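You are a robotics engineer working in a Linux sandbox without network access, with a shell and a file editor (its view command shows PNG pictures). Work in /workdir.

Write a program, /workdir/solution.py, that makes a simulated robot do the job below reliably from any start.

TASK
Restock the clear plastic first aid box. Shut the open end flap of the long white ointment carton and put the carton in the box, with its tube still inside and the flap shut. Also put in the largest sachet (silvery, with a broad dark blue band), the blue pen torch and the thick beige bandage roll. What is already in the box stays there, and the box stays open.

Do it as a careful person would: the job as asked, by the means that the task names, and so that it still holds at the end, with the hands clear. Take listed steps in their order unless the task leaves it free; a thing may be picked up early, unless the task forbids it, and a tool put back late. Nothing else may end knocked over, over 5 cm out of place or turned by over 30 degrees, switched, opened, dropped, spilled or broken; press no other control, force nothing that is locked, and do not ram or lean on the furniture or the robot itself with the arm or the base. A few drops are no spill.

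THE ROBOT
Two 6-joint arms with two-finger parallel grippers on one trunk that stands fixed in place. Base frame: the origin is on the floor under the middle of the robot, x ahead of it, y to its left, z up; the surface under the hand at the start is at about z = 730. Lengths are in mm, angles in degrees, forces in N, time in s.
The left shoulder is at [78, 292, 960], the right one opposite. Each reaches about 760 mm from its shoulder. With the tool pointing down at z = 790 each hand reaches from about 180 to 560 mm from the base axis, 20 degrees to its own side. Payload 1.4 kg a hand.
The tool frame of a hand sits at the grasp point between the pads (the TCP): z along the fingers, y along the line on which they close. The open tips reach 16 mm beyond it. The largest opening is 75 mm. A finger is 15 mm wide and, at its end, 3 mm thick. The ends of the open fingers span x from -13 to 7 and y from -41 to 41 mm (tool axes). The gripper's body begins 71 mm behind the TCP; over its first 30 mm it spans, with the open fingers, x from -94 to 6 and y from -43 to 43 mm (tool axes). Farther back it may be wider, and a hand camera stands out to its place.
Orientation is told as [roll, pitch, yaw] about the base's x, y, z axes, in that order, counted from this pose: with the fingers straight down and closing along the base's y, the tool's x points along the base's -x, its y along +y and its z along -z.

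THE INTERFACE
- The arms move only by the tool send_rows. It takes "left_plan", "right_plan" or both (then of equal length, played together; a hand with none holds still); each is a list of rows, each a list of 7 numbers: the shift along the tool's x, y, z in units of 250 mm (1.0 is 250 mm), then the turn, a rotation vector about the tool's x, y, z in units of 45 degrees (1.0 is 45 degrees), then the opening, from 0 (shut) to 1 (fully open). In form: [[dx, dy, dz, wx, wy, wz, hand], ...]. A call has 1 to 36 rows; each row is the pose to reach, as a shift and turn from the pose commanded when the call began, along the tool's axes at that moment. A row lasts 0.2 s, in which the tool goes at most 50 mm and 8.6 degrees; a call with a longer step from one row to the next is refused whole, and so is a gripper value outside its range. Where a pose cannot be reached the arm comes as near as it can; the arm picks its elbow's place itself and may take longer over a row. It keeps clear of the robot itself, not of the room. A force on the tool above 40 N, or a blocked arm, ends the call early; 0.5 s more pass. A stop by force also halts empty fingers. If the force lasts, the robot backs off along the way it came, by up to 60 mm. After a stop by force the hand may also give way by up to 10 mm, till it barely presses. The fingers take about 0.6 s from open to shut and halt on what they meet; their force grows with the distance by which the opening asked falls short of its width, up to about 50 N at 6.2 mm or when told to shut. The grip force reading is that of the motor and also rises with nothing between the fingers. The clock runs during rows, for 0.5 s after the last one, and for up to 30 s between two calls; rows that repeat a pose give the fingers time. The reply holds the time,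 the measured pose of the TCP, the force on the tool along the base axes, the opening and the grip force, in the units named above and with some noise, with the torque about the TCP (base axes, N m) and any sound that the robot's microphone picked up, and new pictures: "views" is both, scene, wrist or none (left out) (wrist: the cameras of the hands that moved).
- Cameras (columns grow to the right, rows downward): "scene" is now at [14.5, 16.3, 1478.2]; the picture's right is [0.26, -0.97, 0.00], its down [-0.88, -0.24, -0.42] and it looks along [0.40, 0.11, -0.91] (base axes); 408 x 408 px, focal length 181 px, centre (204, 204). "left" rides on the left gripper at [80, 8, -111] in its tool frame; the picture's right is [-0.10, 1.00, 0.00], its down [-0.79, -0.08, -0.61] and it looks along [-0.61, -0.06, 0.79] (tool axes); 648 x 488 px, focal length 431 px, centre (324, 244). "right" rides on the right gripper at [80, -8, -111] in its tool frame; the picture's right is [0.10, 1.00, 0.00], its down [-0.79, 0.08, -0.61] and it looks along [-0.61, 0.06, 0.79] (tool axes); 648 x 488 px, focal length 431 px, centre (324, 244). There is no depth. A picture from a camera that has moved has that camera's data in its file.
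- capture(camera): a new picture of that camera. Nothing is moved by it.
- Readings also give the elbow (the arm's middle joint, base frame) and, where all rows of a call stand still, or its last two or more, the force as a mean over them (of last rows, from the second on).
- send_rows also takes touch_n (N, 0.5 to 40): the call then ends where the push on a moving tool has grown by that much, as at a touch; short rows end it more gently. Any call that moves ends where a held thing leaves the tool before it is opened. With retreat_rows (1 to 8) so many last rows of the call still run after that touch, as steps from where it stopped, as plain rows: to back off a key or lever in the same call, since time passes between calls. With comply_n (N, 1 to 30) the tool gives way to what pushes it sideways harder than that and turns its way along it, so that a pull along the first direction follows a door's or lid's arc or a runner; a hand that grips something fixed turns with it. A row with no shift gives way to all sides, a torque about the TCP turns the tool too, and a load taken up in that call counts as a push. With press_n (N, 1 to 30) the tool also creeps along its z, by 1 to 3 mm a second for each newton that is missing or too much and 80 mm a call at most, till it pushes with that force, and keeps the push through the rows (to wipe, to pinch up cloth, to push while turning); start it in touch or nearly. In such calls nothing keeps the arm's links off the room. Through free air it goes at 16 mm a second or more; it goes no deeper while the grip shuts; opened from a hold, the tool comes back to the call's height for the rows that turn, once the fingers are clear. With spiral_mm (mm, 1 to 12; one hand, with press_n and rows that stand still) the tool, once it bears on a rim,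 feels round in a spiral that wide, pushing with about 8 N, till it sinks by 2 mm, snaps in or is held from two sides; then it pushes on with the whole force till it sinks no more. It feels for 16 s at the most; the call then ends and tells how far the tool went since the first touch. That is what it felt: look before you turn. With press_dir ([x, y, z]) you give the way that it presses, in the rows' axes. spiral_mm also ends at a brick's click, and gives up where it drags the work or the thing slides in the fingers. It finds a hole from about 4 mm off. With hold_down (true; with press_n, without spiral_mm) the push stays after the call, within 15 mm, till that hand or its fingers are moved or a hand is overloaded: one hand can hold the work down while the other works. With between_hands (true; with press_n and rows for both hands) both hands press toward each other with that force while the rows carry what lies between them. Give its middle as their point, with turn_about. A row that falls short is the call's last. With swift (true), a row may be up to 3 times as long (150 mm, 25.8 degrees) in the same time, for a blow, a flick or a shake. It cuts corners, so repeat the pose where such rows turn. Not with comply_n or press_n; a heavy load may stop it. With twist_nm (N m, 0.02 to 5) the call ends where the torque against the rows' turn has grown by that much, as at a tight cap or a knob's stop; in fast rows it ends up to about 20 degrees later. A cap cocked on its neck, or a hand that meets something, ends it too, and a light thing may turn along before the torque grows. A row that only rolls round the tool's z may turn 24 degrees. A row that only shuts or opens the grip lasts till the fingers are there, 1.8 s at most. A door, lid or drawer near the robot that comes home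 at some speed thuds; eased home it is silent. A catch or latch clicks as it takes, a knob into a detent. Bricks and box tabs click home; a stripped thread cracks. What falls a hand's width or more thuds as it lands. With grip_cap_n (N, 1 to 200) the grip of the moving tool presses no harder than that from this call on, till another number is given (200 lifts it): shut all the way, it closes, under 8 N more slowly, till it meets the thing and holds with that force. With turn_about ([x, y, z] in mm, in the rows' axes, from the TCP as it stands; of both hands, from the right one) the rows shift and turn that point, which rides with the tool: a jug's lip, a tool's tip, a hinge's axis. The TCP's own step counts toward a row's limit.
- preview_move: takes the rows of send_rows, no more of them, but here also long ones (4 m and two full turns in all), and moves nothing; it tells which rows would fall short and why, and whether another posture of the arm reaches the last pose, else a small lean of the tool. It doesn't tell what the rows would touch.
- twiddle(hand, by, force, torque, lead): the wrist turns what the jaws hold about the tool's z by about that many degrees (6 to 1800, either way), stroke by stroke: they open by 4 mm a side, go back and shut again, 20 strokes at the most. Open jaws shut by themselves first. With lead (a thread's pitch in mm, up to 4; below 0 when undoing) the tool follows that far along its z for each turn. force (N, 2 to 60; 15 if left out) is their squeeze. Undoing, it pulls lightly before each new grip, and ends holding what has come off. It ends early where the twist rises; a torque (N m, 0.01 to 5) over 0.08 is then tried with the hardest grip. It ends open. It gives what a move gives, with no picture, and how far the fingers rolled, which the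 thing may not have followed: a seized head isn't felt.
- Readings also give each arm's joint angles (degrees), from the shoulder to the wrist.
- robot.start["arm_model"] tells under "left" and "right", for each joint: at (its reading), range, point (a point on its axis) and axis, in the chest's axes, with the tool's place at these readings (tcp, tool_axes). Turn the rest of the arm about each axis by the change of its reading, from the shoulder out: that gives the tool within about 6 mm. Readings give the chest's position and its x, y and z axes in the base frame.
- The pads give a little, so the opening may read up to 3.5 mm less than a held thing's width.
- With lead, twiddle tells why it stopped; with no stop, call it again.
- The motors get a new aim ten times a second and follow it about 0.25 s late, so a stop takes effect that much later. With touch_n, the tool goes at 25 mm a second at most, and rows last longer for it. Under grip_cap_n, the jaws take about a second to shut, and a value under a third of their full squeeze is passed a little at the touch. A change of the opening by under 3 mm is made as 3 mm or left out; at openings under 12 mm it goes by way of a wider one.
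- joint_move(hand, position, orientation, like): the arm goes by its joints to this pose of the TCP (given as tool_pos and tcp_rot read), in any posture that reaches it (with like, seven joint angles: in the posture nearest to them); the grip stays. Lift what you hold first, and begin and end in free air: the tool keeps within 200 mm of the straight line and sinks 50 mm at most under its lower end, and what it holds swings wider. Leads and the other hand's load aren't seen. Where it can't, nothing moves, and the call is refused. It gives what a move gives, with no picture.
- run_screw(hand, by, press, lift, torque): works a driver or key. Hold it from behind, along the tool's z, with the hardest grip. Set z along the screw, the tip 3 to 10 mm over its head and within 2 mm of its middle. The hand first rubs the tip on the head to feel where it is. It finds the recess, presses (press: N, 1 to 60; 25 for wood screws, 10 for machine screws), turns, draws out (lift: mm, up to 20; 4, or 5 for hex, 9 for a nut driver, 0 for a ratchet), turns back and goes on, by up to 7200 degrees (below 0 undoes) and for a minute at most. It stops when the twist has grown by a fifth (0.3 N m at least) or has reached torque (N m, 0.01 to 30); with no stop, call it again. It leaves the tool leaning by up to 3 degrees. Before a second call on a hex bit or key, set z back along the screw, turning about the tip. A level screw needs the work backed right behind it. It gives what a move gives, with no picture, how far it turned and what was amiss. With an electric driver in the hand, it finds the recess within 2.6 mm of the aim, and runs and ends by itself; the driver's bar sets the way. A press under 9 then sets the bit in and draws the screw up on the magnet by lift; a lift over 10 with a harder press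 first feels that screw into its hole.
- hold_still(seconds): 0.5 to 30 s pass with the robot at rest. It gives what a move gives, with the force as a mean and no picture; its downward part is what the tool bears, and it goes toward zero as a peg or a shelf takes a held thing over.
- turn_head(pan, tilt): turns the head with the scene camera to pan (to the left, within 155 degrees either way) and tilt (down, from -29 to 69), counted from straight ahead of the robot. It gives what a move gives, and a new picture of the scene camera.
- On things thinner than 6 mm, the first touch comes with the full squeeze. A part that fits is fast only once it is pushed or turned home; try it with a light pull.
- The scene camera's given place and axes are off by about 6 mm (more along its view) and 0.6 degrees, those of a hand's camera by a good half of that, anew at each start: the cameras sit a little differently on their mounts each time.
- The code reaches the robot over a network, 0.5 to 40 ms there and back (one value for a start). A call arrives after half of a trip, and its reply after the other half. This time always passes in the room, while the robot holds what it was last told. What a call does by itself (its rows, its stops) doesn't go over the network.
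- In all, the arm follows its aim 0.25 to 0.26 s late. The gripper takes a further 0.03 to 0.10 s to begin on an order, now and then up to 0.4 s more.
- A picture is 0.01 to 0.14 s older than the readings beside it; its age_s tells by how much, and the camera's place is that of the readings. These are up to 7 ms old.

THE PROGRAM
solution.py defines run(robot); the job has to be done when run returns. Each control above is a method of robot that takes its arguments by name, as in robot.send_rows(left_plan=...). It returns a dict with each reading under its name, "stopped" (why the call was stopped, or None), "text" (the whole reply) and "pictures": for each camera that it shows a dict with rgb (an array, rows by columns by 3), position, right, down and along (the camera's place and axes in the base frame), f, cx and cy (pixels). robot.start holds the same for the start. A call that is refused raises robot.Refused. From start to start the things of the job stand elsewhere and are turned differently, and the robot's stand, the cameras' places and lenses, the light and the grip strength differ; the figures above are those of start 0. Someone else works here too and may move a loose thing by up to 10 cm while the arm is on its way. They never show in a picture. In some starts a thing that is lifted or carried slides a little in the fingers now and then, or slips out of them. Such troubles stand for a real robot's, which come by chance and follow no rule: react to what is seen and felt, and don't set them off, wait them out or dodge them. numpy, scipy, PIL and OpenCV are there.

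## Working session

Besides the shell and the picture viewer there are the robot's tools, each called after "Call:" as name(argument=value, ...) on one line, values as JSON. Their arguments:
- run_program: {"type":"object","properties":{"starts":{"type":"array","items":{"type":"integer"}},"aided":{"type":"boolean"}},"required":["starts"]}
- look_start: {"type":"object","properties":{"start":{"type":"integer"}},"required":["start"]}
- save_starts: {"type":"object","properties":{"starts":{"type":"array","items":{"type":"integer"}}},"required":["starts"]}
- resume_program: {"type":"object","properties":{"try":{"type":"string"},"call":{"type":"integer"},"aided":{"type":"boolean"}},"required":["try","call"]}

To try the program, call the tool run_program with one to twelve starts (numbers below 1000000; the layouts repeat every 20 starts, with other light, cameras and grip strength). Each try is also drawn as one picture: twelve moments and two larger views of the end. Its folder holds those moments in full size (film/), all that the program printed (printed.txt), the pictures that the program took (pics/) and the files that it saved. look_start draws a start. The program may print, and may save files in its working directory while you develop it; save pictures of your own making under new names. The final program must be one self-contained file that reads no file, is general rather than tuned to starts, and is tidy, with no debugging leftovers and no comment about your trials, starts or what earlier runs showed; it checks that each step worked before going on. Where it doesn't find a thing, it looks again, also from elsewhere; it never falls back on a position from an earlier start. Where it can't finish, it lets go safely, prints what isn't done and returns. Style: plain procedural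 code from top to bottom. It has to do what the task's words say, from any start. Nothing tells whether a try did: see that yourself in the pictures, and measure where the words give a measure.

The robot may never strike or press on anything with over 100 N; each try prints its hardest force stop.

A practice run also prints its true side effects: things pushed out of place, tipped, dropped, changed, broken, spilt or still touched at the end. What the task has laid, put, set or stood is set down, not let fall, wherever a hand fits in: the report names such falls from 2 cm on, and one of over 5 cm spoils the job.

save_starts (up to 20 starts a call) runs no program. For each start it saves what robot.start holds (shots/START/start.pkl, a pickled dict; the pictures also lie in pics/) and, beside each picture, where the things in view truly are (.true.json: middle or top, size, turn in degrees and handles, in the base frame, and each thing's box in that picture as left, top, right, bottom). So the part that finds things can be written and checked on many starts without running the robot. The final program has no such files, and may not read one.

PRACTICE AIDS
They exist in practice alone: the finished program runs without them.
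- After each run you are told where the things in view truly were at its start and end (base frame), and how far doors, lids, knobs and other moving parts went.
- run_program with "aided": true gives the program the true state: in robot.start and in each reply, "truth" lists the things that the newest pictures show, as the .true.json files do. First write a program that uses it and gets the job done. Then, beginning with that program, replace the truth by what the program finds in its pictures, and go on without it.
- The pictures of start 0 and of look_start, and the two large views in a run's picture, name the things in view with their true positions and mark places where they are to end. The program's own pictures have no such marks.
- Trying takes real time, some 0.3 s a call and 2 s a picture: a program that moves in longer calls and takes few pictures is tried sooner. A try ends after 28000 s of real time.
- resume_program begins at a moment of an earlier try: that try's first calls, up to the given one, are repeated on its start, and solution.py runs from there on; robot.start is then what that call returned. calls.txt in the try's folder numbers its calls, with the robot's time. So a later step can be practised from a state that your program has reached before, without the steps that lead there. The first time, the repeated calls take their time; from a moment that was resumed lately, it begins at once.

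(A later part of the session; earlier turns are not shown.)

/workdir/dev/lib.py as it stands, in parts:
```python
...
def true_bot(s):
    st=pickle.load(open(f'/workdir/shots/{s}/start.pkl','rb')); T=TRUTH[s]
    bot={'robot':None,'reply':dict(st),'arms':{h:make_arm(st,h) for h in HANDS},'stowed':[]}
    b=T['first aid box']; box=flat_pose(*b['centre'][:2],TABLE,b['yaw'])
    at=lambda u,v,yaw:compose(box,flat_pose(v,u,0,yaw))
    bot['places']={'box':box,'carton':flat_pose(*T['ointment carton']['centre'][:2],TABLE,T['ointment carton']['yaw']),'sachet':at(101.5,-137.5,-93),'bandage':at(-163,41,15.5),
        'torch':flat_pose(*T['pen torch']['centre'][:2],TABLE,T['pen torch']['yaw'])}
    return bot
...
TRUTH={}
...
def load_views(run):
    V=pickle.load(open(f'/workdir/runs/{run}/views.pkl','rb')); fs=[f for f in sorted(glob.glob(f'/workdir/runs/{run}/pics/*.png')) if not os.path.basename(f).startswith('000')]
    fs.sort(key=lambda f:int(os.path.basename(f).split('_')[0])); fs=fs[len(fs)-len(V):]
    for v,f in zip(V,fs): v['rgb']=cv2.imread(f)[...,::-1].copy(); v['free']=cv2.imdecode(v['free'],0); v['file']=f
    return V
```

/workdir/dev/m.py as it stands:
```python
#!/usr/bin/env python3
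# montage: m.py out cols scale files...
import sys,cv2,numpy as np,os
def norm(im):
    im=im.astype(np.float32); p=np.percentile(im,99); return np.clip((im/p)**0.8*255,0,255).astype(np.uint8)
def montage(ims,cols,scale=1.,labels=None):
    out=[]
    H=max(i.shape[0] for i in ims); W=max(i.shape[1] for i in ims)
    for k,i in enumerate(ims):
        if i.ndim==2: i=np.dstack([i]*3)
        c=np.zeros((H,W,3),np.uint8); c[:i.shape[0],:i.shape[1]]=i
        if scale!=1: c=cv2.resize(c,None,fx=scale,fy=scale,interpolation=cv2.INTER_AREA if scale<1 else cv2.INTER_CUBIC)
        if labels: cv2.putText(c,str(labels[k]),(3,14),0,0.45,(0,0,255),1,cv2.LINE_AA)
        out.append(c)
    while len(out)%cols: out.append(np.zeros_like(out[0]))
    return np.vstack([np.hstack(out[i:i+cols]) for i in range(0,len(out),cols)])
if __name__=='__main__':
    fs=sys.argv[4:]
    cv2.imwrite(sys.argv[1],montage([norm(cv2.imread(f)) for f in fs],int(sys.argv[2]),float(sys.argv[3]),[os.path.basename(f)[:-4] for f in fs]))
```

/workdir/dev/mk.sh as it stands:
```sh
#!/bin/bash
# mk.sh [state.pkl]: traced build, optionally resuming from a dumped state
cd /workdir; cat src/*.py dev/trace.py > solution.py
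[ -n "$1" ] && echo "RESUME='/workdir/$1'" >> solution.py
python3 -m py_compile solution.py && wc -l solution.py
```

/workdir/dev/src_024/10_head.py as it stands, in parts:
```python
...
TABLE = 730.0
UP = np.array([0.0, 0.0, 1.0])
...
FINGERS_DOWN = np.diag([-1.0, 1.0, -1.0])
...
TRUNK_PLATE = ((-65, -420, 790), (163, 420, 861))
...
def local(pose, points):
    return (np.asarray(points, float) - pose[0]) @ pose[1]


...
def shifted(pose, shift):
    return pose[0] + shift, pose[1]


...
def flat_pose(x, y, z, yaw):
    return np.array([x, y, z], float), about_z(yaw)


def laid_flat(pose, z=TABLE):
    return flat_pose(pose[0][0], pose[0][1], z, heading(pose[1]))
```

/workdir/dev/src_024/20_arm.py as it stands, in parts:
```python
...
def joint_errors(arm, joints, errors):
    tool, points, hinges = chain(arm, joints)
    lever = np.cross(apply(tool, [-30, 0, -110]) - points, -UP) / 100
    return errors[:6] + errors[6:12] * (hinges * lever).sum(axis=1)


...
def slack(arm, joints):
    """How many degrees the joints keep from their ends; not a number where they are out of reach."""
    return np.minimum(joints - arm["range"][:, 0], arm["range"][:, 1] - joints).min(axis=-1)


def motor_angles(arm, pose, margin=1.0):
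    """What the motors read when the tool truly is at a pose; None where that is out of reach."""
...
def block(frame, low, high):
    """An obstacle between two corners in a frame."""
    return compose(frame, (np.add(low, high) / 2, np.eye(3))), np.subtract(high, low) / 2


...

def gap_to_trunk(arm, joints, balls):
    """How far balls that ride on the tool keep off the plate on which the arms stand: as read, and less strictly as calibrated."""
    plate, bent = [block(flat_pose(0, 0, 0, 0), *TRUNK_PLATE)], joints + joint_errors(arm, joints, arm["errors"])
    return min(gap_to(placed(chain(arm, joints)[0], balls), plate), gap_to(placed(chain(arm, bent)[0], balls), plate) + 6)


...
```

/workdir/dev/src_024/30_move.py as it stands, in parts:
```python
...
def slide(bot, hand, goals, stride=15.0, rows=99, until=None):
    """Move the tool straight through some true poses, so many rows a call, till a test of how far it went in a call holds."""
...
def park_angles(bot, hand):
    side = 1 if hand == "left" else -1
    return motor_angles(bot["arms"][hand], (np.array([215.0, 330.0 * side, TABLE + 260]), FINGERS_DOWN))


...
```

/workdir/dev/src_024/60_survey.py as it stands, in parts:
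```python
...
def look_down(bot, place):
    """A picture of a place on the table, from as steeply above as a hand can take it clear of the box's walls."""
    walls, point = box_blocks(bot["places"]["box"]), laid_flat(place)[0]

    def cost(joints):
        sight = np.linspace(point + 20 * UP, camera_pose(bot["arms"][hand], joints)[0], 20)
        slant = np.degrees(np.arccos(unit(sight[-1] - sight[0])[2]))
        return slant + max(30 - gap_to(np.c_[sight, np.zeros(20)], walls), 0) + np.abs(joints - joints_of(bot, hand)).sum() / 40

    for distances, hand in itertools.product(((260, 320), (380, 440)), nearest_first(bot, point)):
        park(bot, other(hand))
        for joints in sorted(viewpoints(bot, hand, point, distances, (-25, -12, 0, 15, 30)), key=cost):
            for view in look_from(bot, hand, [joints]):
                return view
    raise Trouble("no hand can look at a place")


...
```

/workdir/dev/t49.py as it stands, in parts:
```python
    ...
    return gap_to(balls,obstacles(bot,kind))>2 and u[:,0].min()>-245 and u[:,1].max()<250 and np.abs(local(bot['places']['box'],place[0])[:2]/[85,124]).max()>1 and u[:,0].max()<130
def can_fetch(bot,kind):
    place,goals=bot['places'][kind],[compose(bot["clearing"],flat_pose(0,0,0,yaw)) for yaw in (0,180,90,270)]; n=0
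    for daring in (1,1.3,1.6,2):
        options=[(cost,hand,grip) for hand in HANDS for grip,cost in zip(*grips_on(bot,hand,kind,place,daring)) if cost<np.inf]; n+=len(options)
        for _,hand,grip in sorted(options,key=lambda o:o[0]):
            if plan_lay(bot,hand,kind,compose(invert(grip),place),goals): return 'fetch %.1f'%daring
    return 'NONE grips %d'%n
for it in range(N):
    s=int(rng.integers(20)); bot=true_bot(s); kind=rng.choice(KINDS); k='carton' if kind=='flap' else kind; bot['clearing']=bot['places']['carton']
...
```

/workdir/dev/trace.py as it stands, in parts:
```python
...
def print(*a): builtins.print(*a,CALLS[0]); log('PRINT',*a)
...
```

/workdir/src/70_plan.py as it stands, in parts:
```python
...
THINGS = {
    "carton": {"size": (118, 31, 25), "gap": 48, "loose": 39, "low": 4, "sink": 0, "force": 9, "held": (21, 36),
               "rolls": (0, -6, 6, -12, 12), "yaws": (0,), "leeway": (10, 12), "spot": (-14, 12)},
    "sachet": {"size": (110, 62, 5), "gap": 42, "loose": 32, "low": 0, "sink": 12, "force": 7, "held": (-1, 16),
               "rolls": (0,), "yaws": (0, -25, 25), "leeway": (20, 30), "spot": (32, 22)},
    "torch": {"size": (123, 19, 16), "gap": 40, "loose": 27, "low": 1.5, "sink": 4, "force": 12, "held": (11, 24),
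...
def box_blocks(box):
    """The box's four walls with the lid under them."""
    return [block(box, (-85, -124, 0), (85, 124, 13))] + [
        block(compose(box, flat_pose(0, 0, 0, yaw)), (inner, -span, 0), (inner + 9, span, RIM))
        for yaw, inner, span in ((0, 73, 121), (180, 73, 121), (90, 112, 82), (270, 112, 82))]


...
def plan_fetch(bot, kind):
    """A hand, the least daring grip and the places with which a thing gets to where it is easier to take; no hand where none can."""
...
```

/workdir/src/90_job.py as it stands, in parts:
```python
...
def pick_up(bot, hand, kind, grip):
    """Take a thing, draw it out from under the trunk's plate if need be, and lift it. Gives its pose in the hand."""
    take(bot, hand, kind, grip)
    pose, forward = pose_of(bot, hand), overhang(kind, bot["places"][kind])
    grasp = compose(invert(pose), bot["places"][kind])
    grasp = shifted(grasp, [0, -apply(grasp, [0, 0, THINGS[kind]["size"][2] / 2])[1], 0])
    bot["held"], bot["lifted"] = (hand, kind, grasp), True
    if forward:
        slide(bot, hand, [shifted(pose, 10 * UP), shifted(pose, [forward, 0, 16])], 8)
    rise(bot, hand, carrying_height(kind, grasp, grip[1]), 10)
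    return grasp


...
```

View /workdir/dev/a.png

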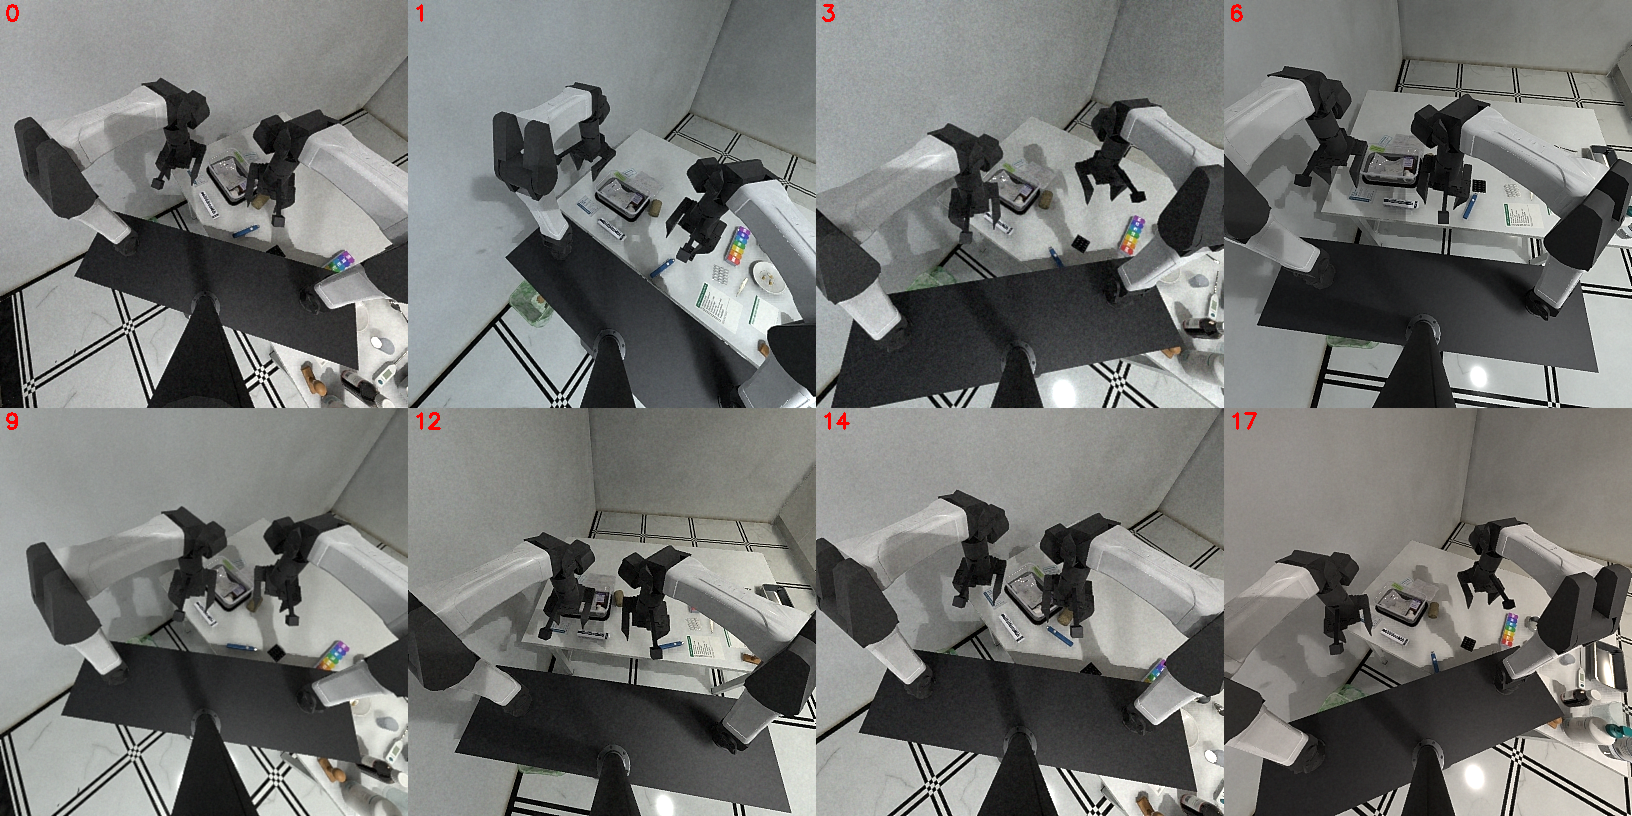

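```bash
cd /workdir && python3 - <<'E'
exec(open('dev/lib.py').read())
print({k:(v.get('centre'),v.get('size')) for k,v in TRUTH[3].items()})
V=load_views('024_start403'); print([(v['call'],v['hand']) for v in V])
sel=[v for v in V if v['call'] in (172,182,184)]+[V[7]]
cv2.imwrite('dev/a.png',np.vstack([np.hstack([v['rgb'][...,::-1] for v in sel[:2]]),np.hstack([v['rgb'][...,::-1] for v in sel[2:]])]))
E
```

```text
{'carton flap': ([354.0, -24.0, 758.0], None), 'ointment carton': ([405.0, 25.0, 742.0], [118.0, 31.0, 25.0]), 'first aid box': ([563.0, -53.0, 770.0], [162.0, 240.0, 74.0]), 'rehydration salts sachet': ([540.0, 116.0, 732.0], None), 'pen torch': ([211.0, -190.0, 738.0], [123.0, 19.0, 16.0]), 'crepe bandage': ([480.0, -199.0, 750.0], None), 'blister pack': ([269.0, -297.0, 732.0], [64.0, 59.0, 4.0]), 'torch key': ([234.0, -182.0, 748.0], None), 'Monday lid': ([212.0, -455.0, 754.0], None), 'Tuesday lid': ([231.0, -473.0, 754.0], None), 'Wednesday lid': ([250.0, -491.0, 754.0], None), 'Thursday lid': ([269.0, -508.0, 754.0], None), 'Friday lid': ([288.0, -526.0, 754.0], None), 'pill box': ([270.0, -508.0, 741.0], [184.0, 42.0, 22.0]), 'surgical tape roll': ([473.0, -77.0, 757.0], [42.0, 42.0, 25.0]), 'Saturday lid': ([307.0, -544.0, 754.0], None)}
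[(3, 'left'), (5, 'left'), (7, 'left'), (9, 'left'), (11, 'left'), (13, 'left'), (16, 'right'), (18, 'right'), (20, 'right'), (22, 'right'), (24, 'right'), (26, 'right'), (28, 'right'), (30, 'right'), (32, 'right'), (34, 'right'), (36, 'right'), (38, 'right'), (41, 'left'), (43, 'left'), (45, 'left'), (47, 'left'), (49, 'left'), (51, 'left'), (54, 'right'), (57, 'left'), (60, 'left'), (62, 'left'), (69, 'left'), (93, 'left'), (97, 'right'), (99, 'right'), (106, 'right'), (129, 'right'), (132, 'left'), (135, 'left'), (139, 'left'), (147, 'left'), (170, 'right'), (172, 'right'), (178, 'left'), (182, 'right'), (184, 'right'), (186, 'right'), (188, 'right'), (190, 'right'), (192, 'right'), (194, 'right'), (196, 'right'), (198, 'right'), (200, 'right'), (202, 'right'), (204, 'right'), (208, 'right'), (210, 'right'), (217, 'right'), (237, 'right')]
```

View /workdir/dev/a.png

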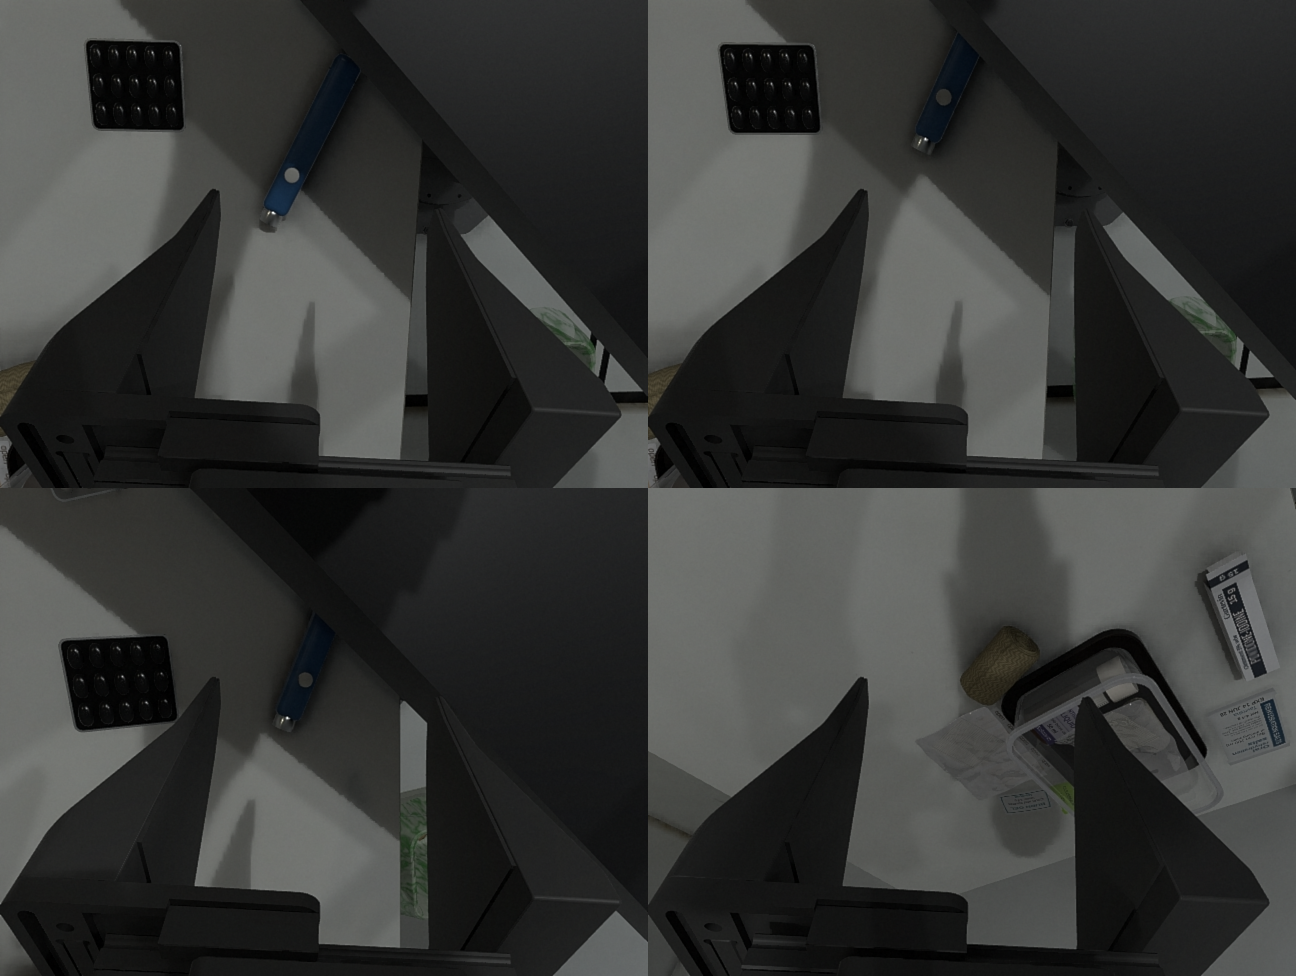

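```bash
cd /workdir && python3 - <<'E'
p='src/30_move.py'; s=open(p).read()
s=s.replace('''    side = 1 if hand == "left" else -1
    return motor_angles(bot["arms"][hand], (np.array([215.0, 330.0 * side, TABLE + 260]), FINGERS_DOWN))
''','''    return motor_angles(bot["arms"][hand], (np.array([215, 330 if hand == "left" else -410, TABLE + 260]), FINGERS_DOWN))
''')
open(p,'w').write(s)
p='src/20_arm.py'; s=open(p).read()
s=s.replace('''def gap_to_trunk(arm, joints, balls):
    """How far balls that ride on the tool keep off the plate on which the arms stand: as read, and less strictly as calibrated."""
    plate, bent = [block(flat_pose(0, 0, 0, 0), *TRUNK_PLATE)], joints + joint_errors(arm, joints, arm["errors"])
''','''def trunk_blocks():
    """The plate on which the arms stand. It juts out over the table."""
    return [block(flat_pose(0, 0, 0, 0), *TRUNK_PLATE)]


def gap_to_trunk(arm, joints, balls):
    """How far balls that ride on the tool keep off the trunk's plate: as read, and less strictly as calibrated."""
    plate, bent = trunk_blocks(), joints + joint_errors(arm, joints, arm["errors"])
''')
open(p,'w').write(s)
p='src/60_survey.py'; s=open(p).read()
s=s.replace('''clear of the box's walls."""
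    walls, point = box_blocks(bot["places"]["box"]), laid_flat(place)[0]''','''clear of the box's walls and the trunk."""
    walls, point = box_blocks(bot["places"]["box"]) + trunk_blocks(), laid_flat(place)[0]''')
open(p,'w').write(s)
E
python3 - <<'E'
exec(open('/workdir/dev/lib.py').read())
for s in (0,3,17):
    b=true_bot(s); print(park_angles(b,'right'),park_angles(b,'left'),slack(b['arms']['right'],park_angles(b,'right')))
E
dev/mk.sh runs/024_start403/state_179_torch.pkl
```

```text
[-28.9  -9.8 111.2  78.5  90.  -28.9] [ -8.6 -15.5 115.6  79.9  90.   -8.6] 9.46807543600005
[-28.9  -9.7 111.2  78.5  90.  -28.9] [ -8.6 -15.5 115.6  79.8  90.   -8.6] 9.454074412422557
[-29.   -9.7 111.2  78.5  90.  -29. ] [ -8.5 -15.5 115.6  79.8  90.   -8.5] 9.478589386123915
1459 solution.py
```

Call:
resume_program(try="024_start403", call=179)

```text
start 403: the program ran to its end; ended at 525 s after 147 calls; force stops 0; side effects: none; picture: runs/025_start403/film.png
truly, at the start (base frame, mm): carton flap middle [354.0, -24.0, 758.0], turned to 100.0 degrees (shut 0.0, open 150.0); ointment carton middle [405.0, 25.0, 742.0], turned -136.0 degrees; first aid box middle [563.0, -53.0, 770.0], turned -44.0 degrees; rehydration salts sachet middle [540.0, 116.0, 732.0]; pen torch middle [211.0, -190.0, 738.0], turned 18.0 degrees; crepe bandage middle [480.0, -199.0, 750.0]; blister pack middle [269.0, -297.0, 732.0], turned -45.0 degrees; torch key middle [234.0, -182.0, 748.0], slid to -0.0 (shut 0.0, open 2.0); Monday lid middle [212.0, -455.0, 754.0], turned to -0.0 degrees (shut 0.0, open 125.0); Tuesday lid middle [231.0, -473.0, 754.0], turned to -0.0 degrees (shut 0.0, open 125.0); Wednesday lid middle [250.0, -491.0, 754.0], turned to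 -0.0 degrees (shut 0.0, open 125.0); Thursday lid middle [269.0, -508.0, 754.0], turned to -0.0 degrees (shut 0.0, open 125.0); Friday lid middle [288.0, -526.0, 754.0], turned to -0.0 degrees (shut 0.0, open 125.0); pill box middle [270.0, -508.0, 741.0], turned -43.0 degrees; Saturday lid middle [307.0, -544.0, 754.0], turned to -0.0 degrees (shut 0.0, open 125.0); surgical tape roll middle [473.0, -77.0, 757.0], turned 45.0 degrees
truly, at the end (base frame, mm): carton flap middle [511.0, -70.0, 752.0], turned to -0.0 degrees (shut 0.0, open 150.0); ointment carton middle [566.0, -46.0, 750.0], turned -156.0 degrees; first aid box middle [563.0, -51.0, 770.0], turned -44.0 degrees; rehydration salts sachet middle [609.0, -69.0, 748.0]; pen torch middle [548.0, -24.0, 764.0], turned 32.0 degrees; crepe bandage middle [585.0, -80.0, 775.0]; Monday lid middle [212.0, -455.0, 754.0], turned to -0.0 degrees (shut 0.0, open 125.0); Tuesday lid middle [231.0, -473.0, 754.0], turned to -0.0 degrees (shut 0.0, open 125.0); Wednesday lid middle [250.0, -491.0, 754.0], turned to -0.0 degrees (shut 0.0, open 125.0); Thursday lid middle [269.0, -508.0, 754.0], turned to -0.0 degrees (shut 0.0, open 125.0); blister pack middle [166.0, -392.0, 732.0], turned -31.0 degrees; Friday lid middle [288.0, -526.0, 754.0], turned to -0.0 degrees (shut 0.0, open 125.0); pill box middle [270.0, -508.0, 741.0], turned -43.0 degrees; Saturday lid middle [307.0, -544.0, 754.0], turned to -0.0 degrees (shut 0.0, open 125.0); blister pack middle [269.0, -297.0, 732.0], turned -45.0 degrees; Sunday lid middle [326.0, -562.0, 754.0], turned to -0.0 degrees (shut 0.0, open 125.0)
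truly, parts that move: carton flap turns from 0 (shut) to 150 (open) degrees: 100 at the start, -0 to 100 on the way, -0 at the end; torch key slides from 0 (shut) to 2 (open) mm: -0 at the start, -0 to -0 on the way, -0 at the end; Monday lid turns from 0 (shut) to 125 (open) degrees: -0 at the start, -0 to -0 on the way, -0 at the end; Tuesday lid turns from 0 (shut) to 125 (open) degrees: -0 at the start, -0 to -0 on the way, -0 at the end; Wednesday lid turns from 0 (shut) to 125 (open) degrees: -0 at the start, -0 to -0 on the way, -0 at the end; Thursday lid turns from 0 (shut) to 125 (open) degrees: -0 at the start, -0 to -0 on the way, -0 at the end; Friday lid turns from 0 (shut) to 125 (open) degrees: -0 at the start, -0 to -0 on the way, -0 at the end; Saturday lid turns from 0 (shut) to 125 (open) degrees: -0 at the start, -0 to -0 on the way, -0 at the end
Looking again, since the torch is no longer where it was 187
Looking again, since the torch is no longer where it was 200
changed (np.int64(2), np.int64(0)) 246
stowed ['carton', 'sachet', 'torch', 'bandage'] 326
```

```bash
cd /workdir && cut -c1-190 runs/025_start403/log.txt | head -150
```

```text
179    rise l tcp [ 189.  -189.6  850.8] F [-3.5  7.2 -0.1] w 40.3 g 0.1 
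179    rise r tcp [ 214.8 -331.2  991.7] F [2.1 0.2 2.6] w 74.9 g 0.0 
179 == STATE torch clock 288.6
182   refine torch 1 fit 0.67 [ 140.3 -224.6  730. ] -161.0 d [2. 0.]
182   refine torch 1 fit 0.59 [ 143.5 -223.5  730. ] 18.5 d [1.3 0. ]
182   refine torch 1 fit 0.40 [ 184.5 -203.2  730. ] 22.5 d [-5.3 -8. ]
182  spot torch True [ 140.3 -224.6  730. ] -161.0
182  located torch True shut True
182  plan_take torch None None 50.0
184    above l tcp [ 177.6 -201.8  854.9] F [-4.5 10.4  0.5] w 40.3 g 0.0
185    play 4 l tcp [ 179.3 -195.2  794.8] F [-2.5  2.   0.8] w 40.3 g 0.1 err [-2.1  3.5 -0.5] 
186    play 1 l tcp [ 180.7 -197.8  793.8] F [-3.   7.4  0.2] w 40.3 g 0.0 err [-0.7  0.8 -1.6] 
187   refine torch 1 fit 0.16 [ 148.4 -227.5  730. ] -156.0 d [-6.7  5.3]
187   refine torch 1 fit 0.16 [ 156.5 -231.6  730. ] -146.5 d [-0.7  2. ]
187   TRACK torch fit 0.16 None
187 PRINT Looking again, since the torch is no longer where it was
188    rise l tcp [ 178.2 -189.7  850.4] F [ 0.8 -0.2 -1.9] w 40.3 g 0.0 
188    rise r tcp [ 211.5 -412.8  991.2] F [ 2.  -0.3  0.6] w 74.9 g 0.1 
188 == STATE torch clock 310.4
191   refine torch 1 fit 0.59 [ 140.5 -219.1  730. ] -162.5 d [ 2.  -1.3]
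191   refine torch 1 fit 0.51 [ 144.9 -217.5  730. ] 17.5 d [2.7 1.3]
191   refine torch 1 fit 0.59 [ 141.3 -219.4  730. ] -161.5 d [-2.7 -4.7]
191  spot torch True [ 140.5 -219.1  730. ] -162.5
191  located torch True shut True
191  plan_take torch None None 50.0
193    above l tcp [ 175.7 -191.4  856.1] F [-5.3 11.  -0.1] w 40.3 g 0.0
194    play 5 l tcp [ 182.5 -195.7  794.3] F [-0.8  0.9  2.4] w 40.3 g 0.0 err [ 0.3 -1.5 -1.1] 
195   refine torch 1 fit 0.31 [ 146.1 -223.6  730. ] -160.0 d [-4.  6.]
195   refine torch 1 fit 0.31 [ 146.3 -223.8  730. ] -159.5 d [ 1.3 -4. ]
195   TRACK torch fit 0.31 d [-4.  6.] 2.5
196    play 1 l tcp [ 182.3 -201.3  787.8] F [-3.4  8.4  2.2] w 40.3 g 0.1 err [-1.7 -1.4  0.5] 
197    play 1 l tcp [ 185.2 -199.   785.8] F [ 0.4 -1.9  0.2] w 40.3 g 0.1 err [ 1.2  0.9 -1.5] 
198    play 2 l tcp [ 183.6 -201.4  782.5] F [-2.3  5.7  0.7] w 40.3 g 0.0 err [-1.2 -0.6  1.4] 
199    play 2 l tcp [ 184.4 -203.2  778.4] F [-4.6 10.1  1.1] w 40.3 g 0.0 err [-0.2 -1.4  2. ] 
199    lower -0.4 l tcp [ 184.4 -203.2  778.4] F [-4.6 10.1  1.1] w 40.3 g 0.0
200   refine torch 1 fit 0.18 [ 145.9 -225.1  730. ] -159.5 d [-3.3  1.3]
200   refine torch 1 fit 0.18 [ 147.1 -224.6  730. ] -159.5 d [-0.7 -0.7]
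200   TRACK torch fit 0.18 None
200 PRINT Looking again, since the torch is no longer where it was
201    rise l tcp [ 182.9 -193.3  849.6] F [-0.5 -0.3 -2.5] w 40.3 g 0.0 
201    rise r tcp [ 216.  -410.3  989.9] F [ 1.3  0.4 -1.3] w 74.9 g 0.1 
201 == STATE torch clock 336.9
204   refine torch 1 fit 0.60 [ 139.3 -219.5  730. ] -162.5 d [ 2.7 -1.3]
204   refine torch 1 fit 0.53 [ 143.9 -218.5  730. ] 18.0 d [2.  0.7]
204   refine torch 1 fit 0.60 [ 140.1 -219.9  730. ] -162.0 d [ 0.7 -5.3]
204  spot torch True [ 140.1 -219.9  730. ] -162.0
204  located torch True shut True
204  plan_take torch None None 50.0
206    above l tcp [ 172.1 -191.6  854.2] F [-2.   6.5 -0.4] w 40.3 g 0.0
207    play 4 l tcp [ 183.7 -196.6  795. ] F [-3.4  8.   3.2] w 40.3 g 0.1 err [ 2.1 -2.  -0.3] 
208   refine torch 1 fit 0.30 [ 147.  -226.1  730. ] -157.5 d [-4.7  8. ]
208   refine torch 1 fit 0.30 [ 149.1 -229.6  730. ] -152.5 d [ 0. -2.]
208   TRACK torch fit 0.30 d [-4.7  8. ] 4.5
209    play 1 l tcp [ 183.3 -200.9  786. ] F [-3.1  6.8  1.6] w 40.3 g 0.1 err [-0.7  1.3 -1.3] 
210    play 2 l tcp [ 185.2 -205.1  784. ] F [-2.9  6.9  2.2] w 40.3 g 0.1 err [ 1.  -2.1  2.8] 
211    play 2 l tcp [ 186.3 -207.6  780.3] F [-0.3  2.1  2. ] w 40.3 g 0.0 err [ 1.7 -3.5  3.9] 
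211    lower 1.5 l tcp [ 186.3 -207.6  780.3] F [-0.3  2.1  2. ] w 40.3 g 0.0
212   refine torch 1 fit 0.25 [ 145.9 -227.1  730. ] -157.5 d [-3.3  0.7]
212   refine torch 1 fit 0.25 [ 146.1 -227.1  730. ] -157.5 d [ 0.  -3.3]
212   TRACK torch fit 0.25 d [-3.3  0.7] 4.5
213    play 2 l tcp [ 185.7 -205.9  772.3] F [-4.4 10.   1.9] w 40.3 g 0.1 err [-0.7  2.1 -2.6] 
214    play 2 l tcp [ 185.2 -206.9  767.2] F [-1.1  3.5  1.5] w 40.3 g 0.1 err [-1.2  1.5 -2.3] 
215    play 2 l tcp [ 185.6 -207.8  761.8] F [-2.5  6.3  1.4] w 40.3 g 0.1 err [-0.8  1.1 -2.3] 
216    play 2 l tcp [ 186.2 -206.6  756. ] F [-3.5  6.8  1.8] w 40.3 g 0.5 err [-0.2  2.6 -2.6] 
217    play 2 l tcp [ 185.5 -207.3  755.9] F [-2.5  8.7  3.8] w 40.3 g 0.7 err [-1.   2.4  2.7] 
218    play 2 l tcp [ 185.3 -207.   755.6] F [-3.2  7.6  5. ] w 40.3 g 0.0 err [-1.1  2.6  7.7] 
218    lower 2.4 l tcp [ 185.3 -207.   755.6] F [-3.2  7.6  5. ] w 40.3 g 0.0
219   refine torch 1 fit -0.95 [ 153.4 -215.6  730. ] -167.0 d [-14.  -8.]
219   refine torch 1 fit -0.48 [ 179.2 -198.1  730. ] -167.0 d [-2.  -6.7]
219   TRACK torch fit -0.95 None
220    hold 0.0 l tcp [ 188.1 -213.   754.3] F [ 0.6 -1.9  2.9] w 18.7 g 12.0
221    hold 0.0 l tcp [ 187.1 -213.   753.4] F [-0.5  0.5  2.6] w 18.7 g 11.4
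222    play 15 l tcp [ 287.6 -207.1  759.6] F [-6.7  7.8  1. ] w 18.7 g 12.3 err [-1.3  5.9 -9.8] 
223    rise l tcp [ 284.  -199.5  841.6] F [-6.6 10.   0.1] w 18.7 g 11.8 
223  set_down [-164.8  -49.8    0. ] -92.5 tilt 0
224    above l tcp [426.9  58.6 862.3] F [ 9.5 -3.4 -1.1] w 18.7 g 11.8
225    play 4 l tcp [412.3  60.1 830.8] F [ 6.1 -2.2 -2. ] w 18.7 g 11.7 err [-1.8 -1.  -0.8] 
226    play 2 l tcp [414.7  59.2 828.6] F [ 0.9 -1.2  1.7] w 18.7 g 12.1 err [ 2.1 -1.1  3.7] 
227    play 2 l tcp [415.   59.9 823.3] F [-0.5 -0.6  1.7] w 18.7 g 11.9 err [ 2.2 -0.5  4.3] 
228    play 2 l tcp [415.4  60.  817.1] F [-1.4  0.8  0.5] w 18.7 g 11.4 err [ 2.3 -0.5  4. ] 
229    play 2 l tcp [415.1  60.9 811.3] F [-0.7 -0.2  1.2] w 18.7 g 11.9 err [1.8 0.3 4.1] 
230    play 2 l tcp [415.5  60.  806.1] F [2.  0.  0.3] w 18.7 g 11.9 err [ 2.  -0.8  4.8] 
231    play 2 l tcp [416.1  60.6 799.8] F [ 0.1 -0.9  1.8] w 18.7 g 11.5 err [ 2.3 -0.3  4.4] 
232    play 2 l tcp [416.5  60.5 794.2] F [ 0.4 -0.1  1.7] w 18.7 g 12.2 err [ 2.4 -0.5  4.7] 
233    play 2 l tcp [417.6  59.3 787.6] F [ 4.4 -1.3  0.2] w 18.7 g 11.9 err [ 3.  -1.3  3.9] 
234    play 2 l tcp [416.8  58.8 782.4] F [-7.7  3.4  1.2] w 18.7 g 12.3 err [ 1.2 -0.8  4.4] 
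235    play 2 l tcp [419.5  58.  777.1] F [-2.5  0.3  0.1] w 18.7 g 12.6 err [ 3.  -0.6  4.7] 
236    play 2 l tcp [419.3  57.3 771.5] F [-5.5  1.7  1.8] w 18.7 g 11.9 err [ 1.9 -0.3  4.8] 
237    play 2 l tcp [420.2  57.  765.9] F [-3.5  1.6  0.8] w 18.7 g 12.1 err [1.8 0.4 4.9] 
238    play 2 l tcp [421.9  55.5 761. ] F [-3.1  1.7  1.2] w 18.7 g 12.4 err [ 2.7 -0.1  5.6] 
239    play 2 l tcp [422.2  55.5 753.9] F [-7.3  4.1  2.4] w 18.7 g 12.3 err [2.4 0.3 4.2] 
240    play 2 l tcp [424.   54.8 751.2] F [-2.   1.7  1.3] w 18.7 g 11.9 err [ 4.2 -0.4  7.1] 
241    play 2 l tcp [424.3  54.7 748.7] F [-4.4  2.7  2.9] w 18.7 g 11.8 err [ 4.5 -0.5 10.3] 
241    lower -3.9 l tcp [424.3  54.7 748.7] F [-4.4  2.7  2.9] w 18.7 g 11.8
242    hold 27 l tcp [426.2  52.8 750.5] F [ 1.7 -0.7 -0.1] w 26.5 g 0.0
243    rise l tcp [417.3  60.5 847.5] F [ 1.7 -1.  -3.5] w 26.8 g 0.0 
243    rise l tcp [417.3  60.5 847.5] F [ 1.7 -1.  -3.5] w 26.8 g 0.0 
243    rise r tcp [ 214.3 -409.   990.2] F [-0.3  0.  -0.8] w 74.9 g 0.1 
246  changed 2 0
246 == STATE torch clock 407.1
249   refine torch 1 fit 0.91 [392.4  23.3 730. ] 44.5 d [-1.3 -0.7]
249   refine torch 1 fit 0.86 [389.6  20.5 730. ] -135.5 d [5.3 0.7]
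249   refine torch 1 fit 0.86 [389.1  20.8 730. ] -135.5 d [ 2.  -3.3]
249  spot torch True [392.4  23.3 730. ] 44.5
249  located torch True shut True
249  plan_take torch right [  0. -22.   0.] 1.3
251    above r tcp [386.9  22.5 856.3] F [-4.3 -5.4  1.1] w 39.0 g 0.1
252    play 5 r tcp [388.5  19.  792.8] F [-1.6 -0.7  3.4] w 39.0 g 0.0 err [-0.7 -1.3  0.8] 
253   refine torch 1 fit 0.85 [382.9  14.  730. ] 45.0 d [-13.3  -0. ]
253   refine torch 1 fit 0.85 [382.9  14.  730. ] 45.0 d [ 0.7 -0. ]
253   TRACK torch fit 0.85 d [-13.3  -0. ] 0.5
254    play 1 r tcp [389.6  19.1 783.9] F [0.7 1.1 2.4] w 39.0 g 0.0 err [ 0.3 -1.1 -0.1] 
255    play 2 r tcp [388.4  20.3 778.3] F [-0.2 -0.3  3.2] w 39.0 g 0.0 err [-0.9  0.4  0.2] 
256    play 2 r tcp [388.9  21.9 773.4] F [-0.7 -1.1  1.6] w 39.0 g 0.1 err [-0.4  1.7  0.6] 
256    lower -1.8 r tcp [388.9  21.9 773.4] F [-0.7 -1.1  1.6] w 39.0 g 0.1
257   refine torch 1 fit 0.84 [384.3  17.3 730. ] 45.0 d [-10.    1.3]
257   refine torch 1 fit 0.85 [370.5   3.7 730. ] 45.0 d [ 0.7 -0.7]
257   TRACK torch fit 0.84 d [-10.    1.3] 0.5
258    play 2 r tcp [388.8  21.1 767.5] F [ 0.  -0.9  2. ] w 39.0 g 0.0 err [-0.1 -0.4 -0.5] 
259    play 2 r tcp [389.9  19.9 761.6] F [-0.6 -0.5  2. ] w 39.0 g 0.1 err [ 0.8 -1.3 -1. ] 
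260    play 2 r tcp [388.7  18.8 755.5] F [-1.2  0.1  1.8] w 39.0 g 0.0 err [-0.4 -2.  -1.6] 
261    play 2 r tcp [389.2  19.5 749.5] F [0.5 0.9 1.8] w 39.0 g 0.1 err [ 0.  -0.9 -2.2] 
262    play 2 r tcp [389.2  19.1 746.5] F [-1.9 -1.   1.8] w 39.0 g 0.0 err [ 0.  -1.1  0.2] 
262    lower -2.5 r tcp [389.2  19.1 746.5] F [-1.9 -1.   1.8] w 39.0 g 0.0
263   refine torch 1 fit 0.73 [392.4  21.5 730. ] 45.0 d [-1.3 -1.3]
263   refine torch 1 fit 0.73 [392.4  21.5 730. ] 45.0 d [0.7 0.7]
263   TRACK torch fit 0.73 d [-1.3 -1.3] 0.5
264    hold 0.0 r tcp [388.9  19.4 746.5] F [-2.1 -0.7  3.7] w 18.7 g 13.8
265    hold 0.0 r tcp [388.9  19.4 746.5] F [-1.8 -0.8  2.9] w 18.7 g 13.7
266    rise r tcp [388.7  19.  848.4] F [ 1.2  0.9 -4.1] w 18.7 g 14.0 
266  set_down [-41.7  10.8  28.1] 90.0 tilt 14
267    above r tcp [524.3 -37.4 868.2] F [-8.9 -3.  -0.9] w 18.7 g 13.8
268    play 3 r tcp [518.  -35.  838.4] F [-5.8 -3.5  1.2] w 18.7 g 14.1 err [-3.7  0.4 -1. ] 
269    play 1 r tcp [524.9 -36.  839.3] F [4.  2.3 1.4] w 18.7 g 13.7 err [ 3.2 -0.6 -0.1] 
270    play 1 r tcp [522.5 -34.2 838.6] F [ 5.1  1.7 -0.5] w 18.7 g 14.0 err [ 0.7  1.2 -0.8] 
271    play 2 r tcp [517.4 -35.4 828.1] F [-11.7  -5.5   0.1] w 18.7 g 13.7 err [-4.9 -1.  -4.8] 
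272    play 2 r tcp [521.1 -34.8 828.4] F [-4.7 -2.7  0.3] w 18.7 g 14.2 err [-1.1 -0.2  1. ] 
273    play 2 r tcp [519.9 -35.3 823.2] F [-2.2 -1.3  1.8] w 18.7 g 13.9 err [-2.2 -0.5  1.5] 
274    play 2 r tcp [519.2 -35.9 813.2] F [2.9 0.9 1.2] w 18.7 g 14.5 err [-2.7 -0.9 -2.9] 
275    play 2 r tcp [520.6 -36.3 811.4] F [2.7 0.8 1. ] w 18.7 g 13.9 err [-1.3 -1.1  0.9] 
276    play 2 r tcp [519.4 -35.8 805.2] F [2.3 0.9 0.2] w 18.7 g 13.9 err [-1.9 -0.9  0.3] 
277    play 2 r tcp [519.8 -34.5 801.4] F [ 0.4 -0.1  2.3] w 18.7 g 14.1 err [-0.5 -0.5  2.2] 
278    play 2 r tcp [517.  -33.6 794.8] F [2.4 0.3 1. ] w 18.7 g 13.6 err [-2.3 -0.5  1.3] 
279    play 2 r tcp [516.6 -31.6 791.3] F [1.6 0.9 1. ] w 18.7 g 13.9 err [-1.8  0.6  3.5] 
280    play 2 r tcp [516.9 -31.4 784.9] F [1.  0.1 1.8] w 18.7 g 14.4 err [-0.5 -0.1  2.8] 
281    play 2 r tcp [516.4 -30.4 781.6] F [ 0.8 -0.8  3.9] w 18.7 g 13.8 err [-0.1  0.   5.2] 
282    play 2 r tcp [516.4 -29.3 780.3] F [-1.5  0.   3.3] w 18.7 g 14.0 err [0.3 0.7 9.1] 
283    play 2 r tcp [517.5 -28.9 777.3] F [4.2 0.9 3.8] w 18.7 g 14.5 err [ 1.4  1.1 10.9] 
284    play 2 r tcp [517.9 -27.4 775.6] F [-1.  -1.9  6.8] w 18.7 g 14.4 err [ 1.8  2.6 14. ] 
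284    lower 2.0 r tcp [517.9 -27.4 775.6] F [-1.  -1.9  6.8] w 18.7 g 14.4
```

View /workdir/runs/025_start403/film.png

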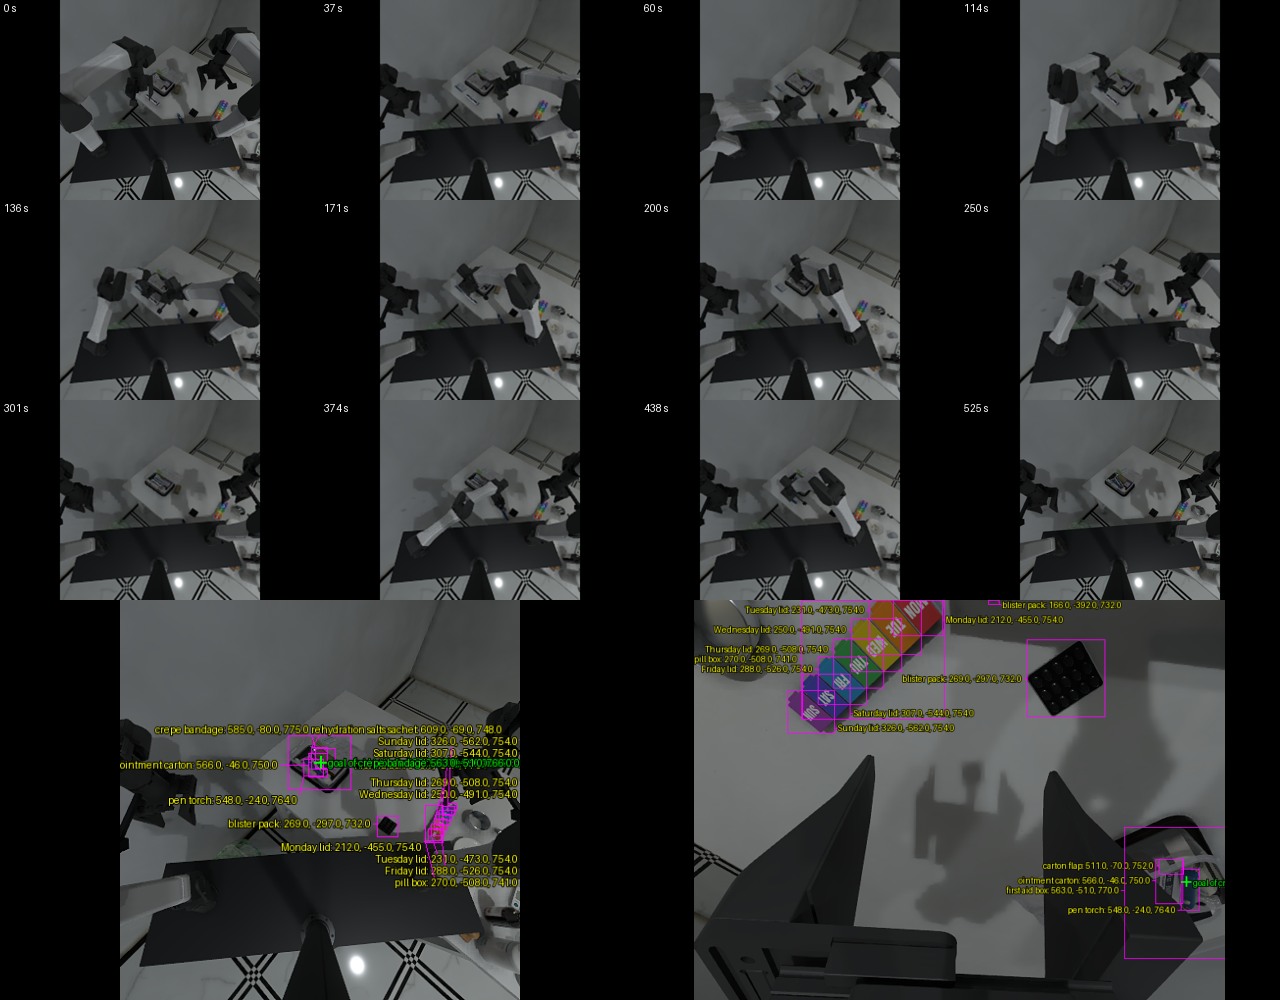

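```bash
cd /workdir && python3 - <<'E'
p='src/90_job.py'; s=open(p).read()
s=s.replace('''        slide(bot, hand, [shifted(pose, 10 * UP), shifted(pose, [forward, 0, 16])], 8)
''','''        headroom = TRUNK_PLATE[0][2] - TABLE - THINGS[kind]["size"][2] - 16
        slide(bot, hand, [shifted(pose, 0.8 * headroom * UP), shifted(pose, [forward, 0, headroom])], 8)
''')
open(p,'w').write(s)
s=open('dev/t49.py').read()
a=s.index('def can_fetch'); b=s.index('for it in range')
s=s[:a]+'''def can_fetch(bot,kind):
    h,g,goals=plan_fetch(bot,kind)
    return 'NONE' if h is None else 'fetch %s %s'%(h,local(bot['places'][kind],g[0]).round())
'''+s[b:]
open('dev/t49.py','w').write(s)
E
(timeout 500 python3 dev/t49.py 11 170 torch > dev/o1.txt &  timeout 500 python3 dev/t49.py 12 120 carton,flap,sachet,bandage > dev/o2.txt; wait); grep -c . dev/o1.txt dev/o2.txt; grep -v " ok " dev/o1.txt dev/o2.txt | cut -c1-140
```

```text
dev/o1.txt:170
dev/o2.txt:120
dev/o1.txt:9 torch [ 170. -152.] -80 box [-164. -345.] gap 216 fetch right [14. 13. 28.] 2s
dev/o1.txt:0 torch [176. -69.] -46 box [-167. -282.] gap 144 fetch right [ 9.  7. 26.] 1s
dev/o1.txt:3 torch [ 155. -182.] 13 box [-204. -376.] gap 218 fetch right [28. -3. 22.] 2s
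dev/o1.txt:2 torch [166. -14.] -78 box [-227. -371.] gap 238 fetch right [61.  9. 27.] 2s
dev/o1.txt:15 torch [ 167. -137.] -5 box [-176. -287.] gap 129 fetch right [28. -3. 22.] 2s
dev/o1.txt:9 torch [189. -77.] -89 box [-202. -279.] gap 183 fetch left [-0.  6. 25.] 1s
dev/o2.txt:2 carton [276. 307.] -85 box [-111.  -52.] gap 7 fetch left [-4. -4. 28.] 1s
dev/o2.txt:12 carton [428. 158.] -81 box [-109.  -51.] gap 2 fetch left [-8. -4. 28.] 1s
dev/o2.txt:16 flap [319. 210.] -90 box [-119.  -99.] gap 18 fetch left [-0. -3. 25.] 0s
dev/o2.txt:19 carton [427. -39.] -131 box [-106.  -35.] gap 3 fetch left [-6. -8. 31.] 2s
dev/o2.txt:2 flap [162. 269.] -80 box [-225.  -88.] gap 94 NONE 2s
dev/o2.txt:14 flap [345.  39.] -140 box [-120.  -87.] gap 16 fetch left [ 3. -3. 26.] 0s
dev/o2.txt:2 carton [191. 358.] -83 box [-195.    0.] gap 14 fetch left [ 5.  6. 29.] 2s
dev/o2.txt:2 carton [161. 372.] -81 box [-224.   15.] gap 42 NONE 2s
dev/o2.txt:8 bandage [641.  51.] 8 box [ 102. -161.] gap 19 fetch right [-13. -10.  35.] 0s
dev/o2.txt:6 flap [418. 112.] -89 box [-120.  -97.] gap 20 fetch left [-0. -3. 25.] 0s
dev/o2.txt:2 sachet [201. 393.] -82 box [-184.   35.] gap 62 fetch left [-25.   1.  17.] 2s
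dev/o2.txt:2 carton [170. 345.] -96 box [-217.  -12.] gap 28 NONE 4s
dev/o2.txt:12 flap [423. 128.] -98 box [-114.  -81.] gap 7 fetch left [ 3. -3. 26.] 0s
dev/o2.txt:8 flap [424. 104.] -88 box [-114. -105.] gap 13 fetch left [ 4. -4. 28.] 1s
```

```bash
cd /workdir && dev/mk.sh
```

```text
1459 solution.py
```

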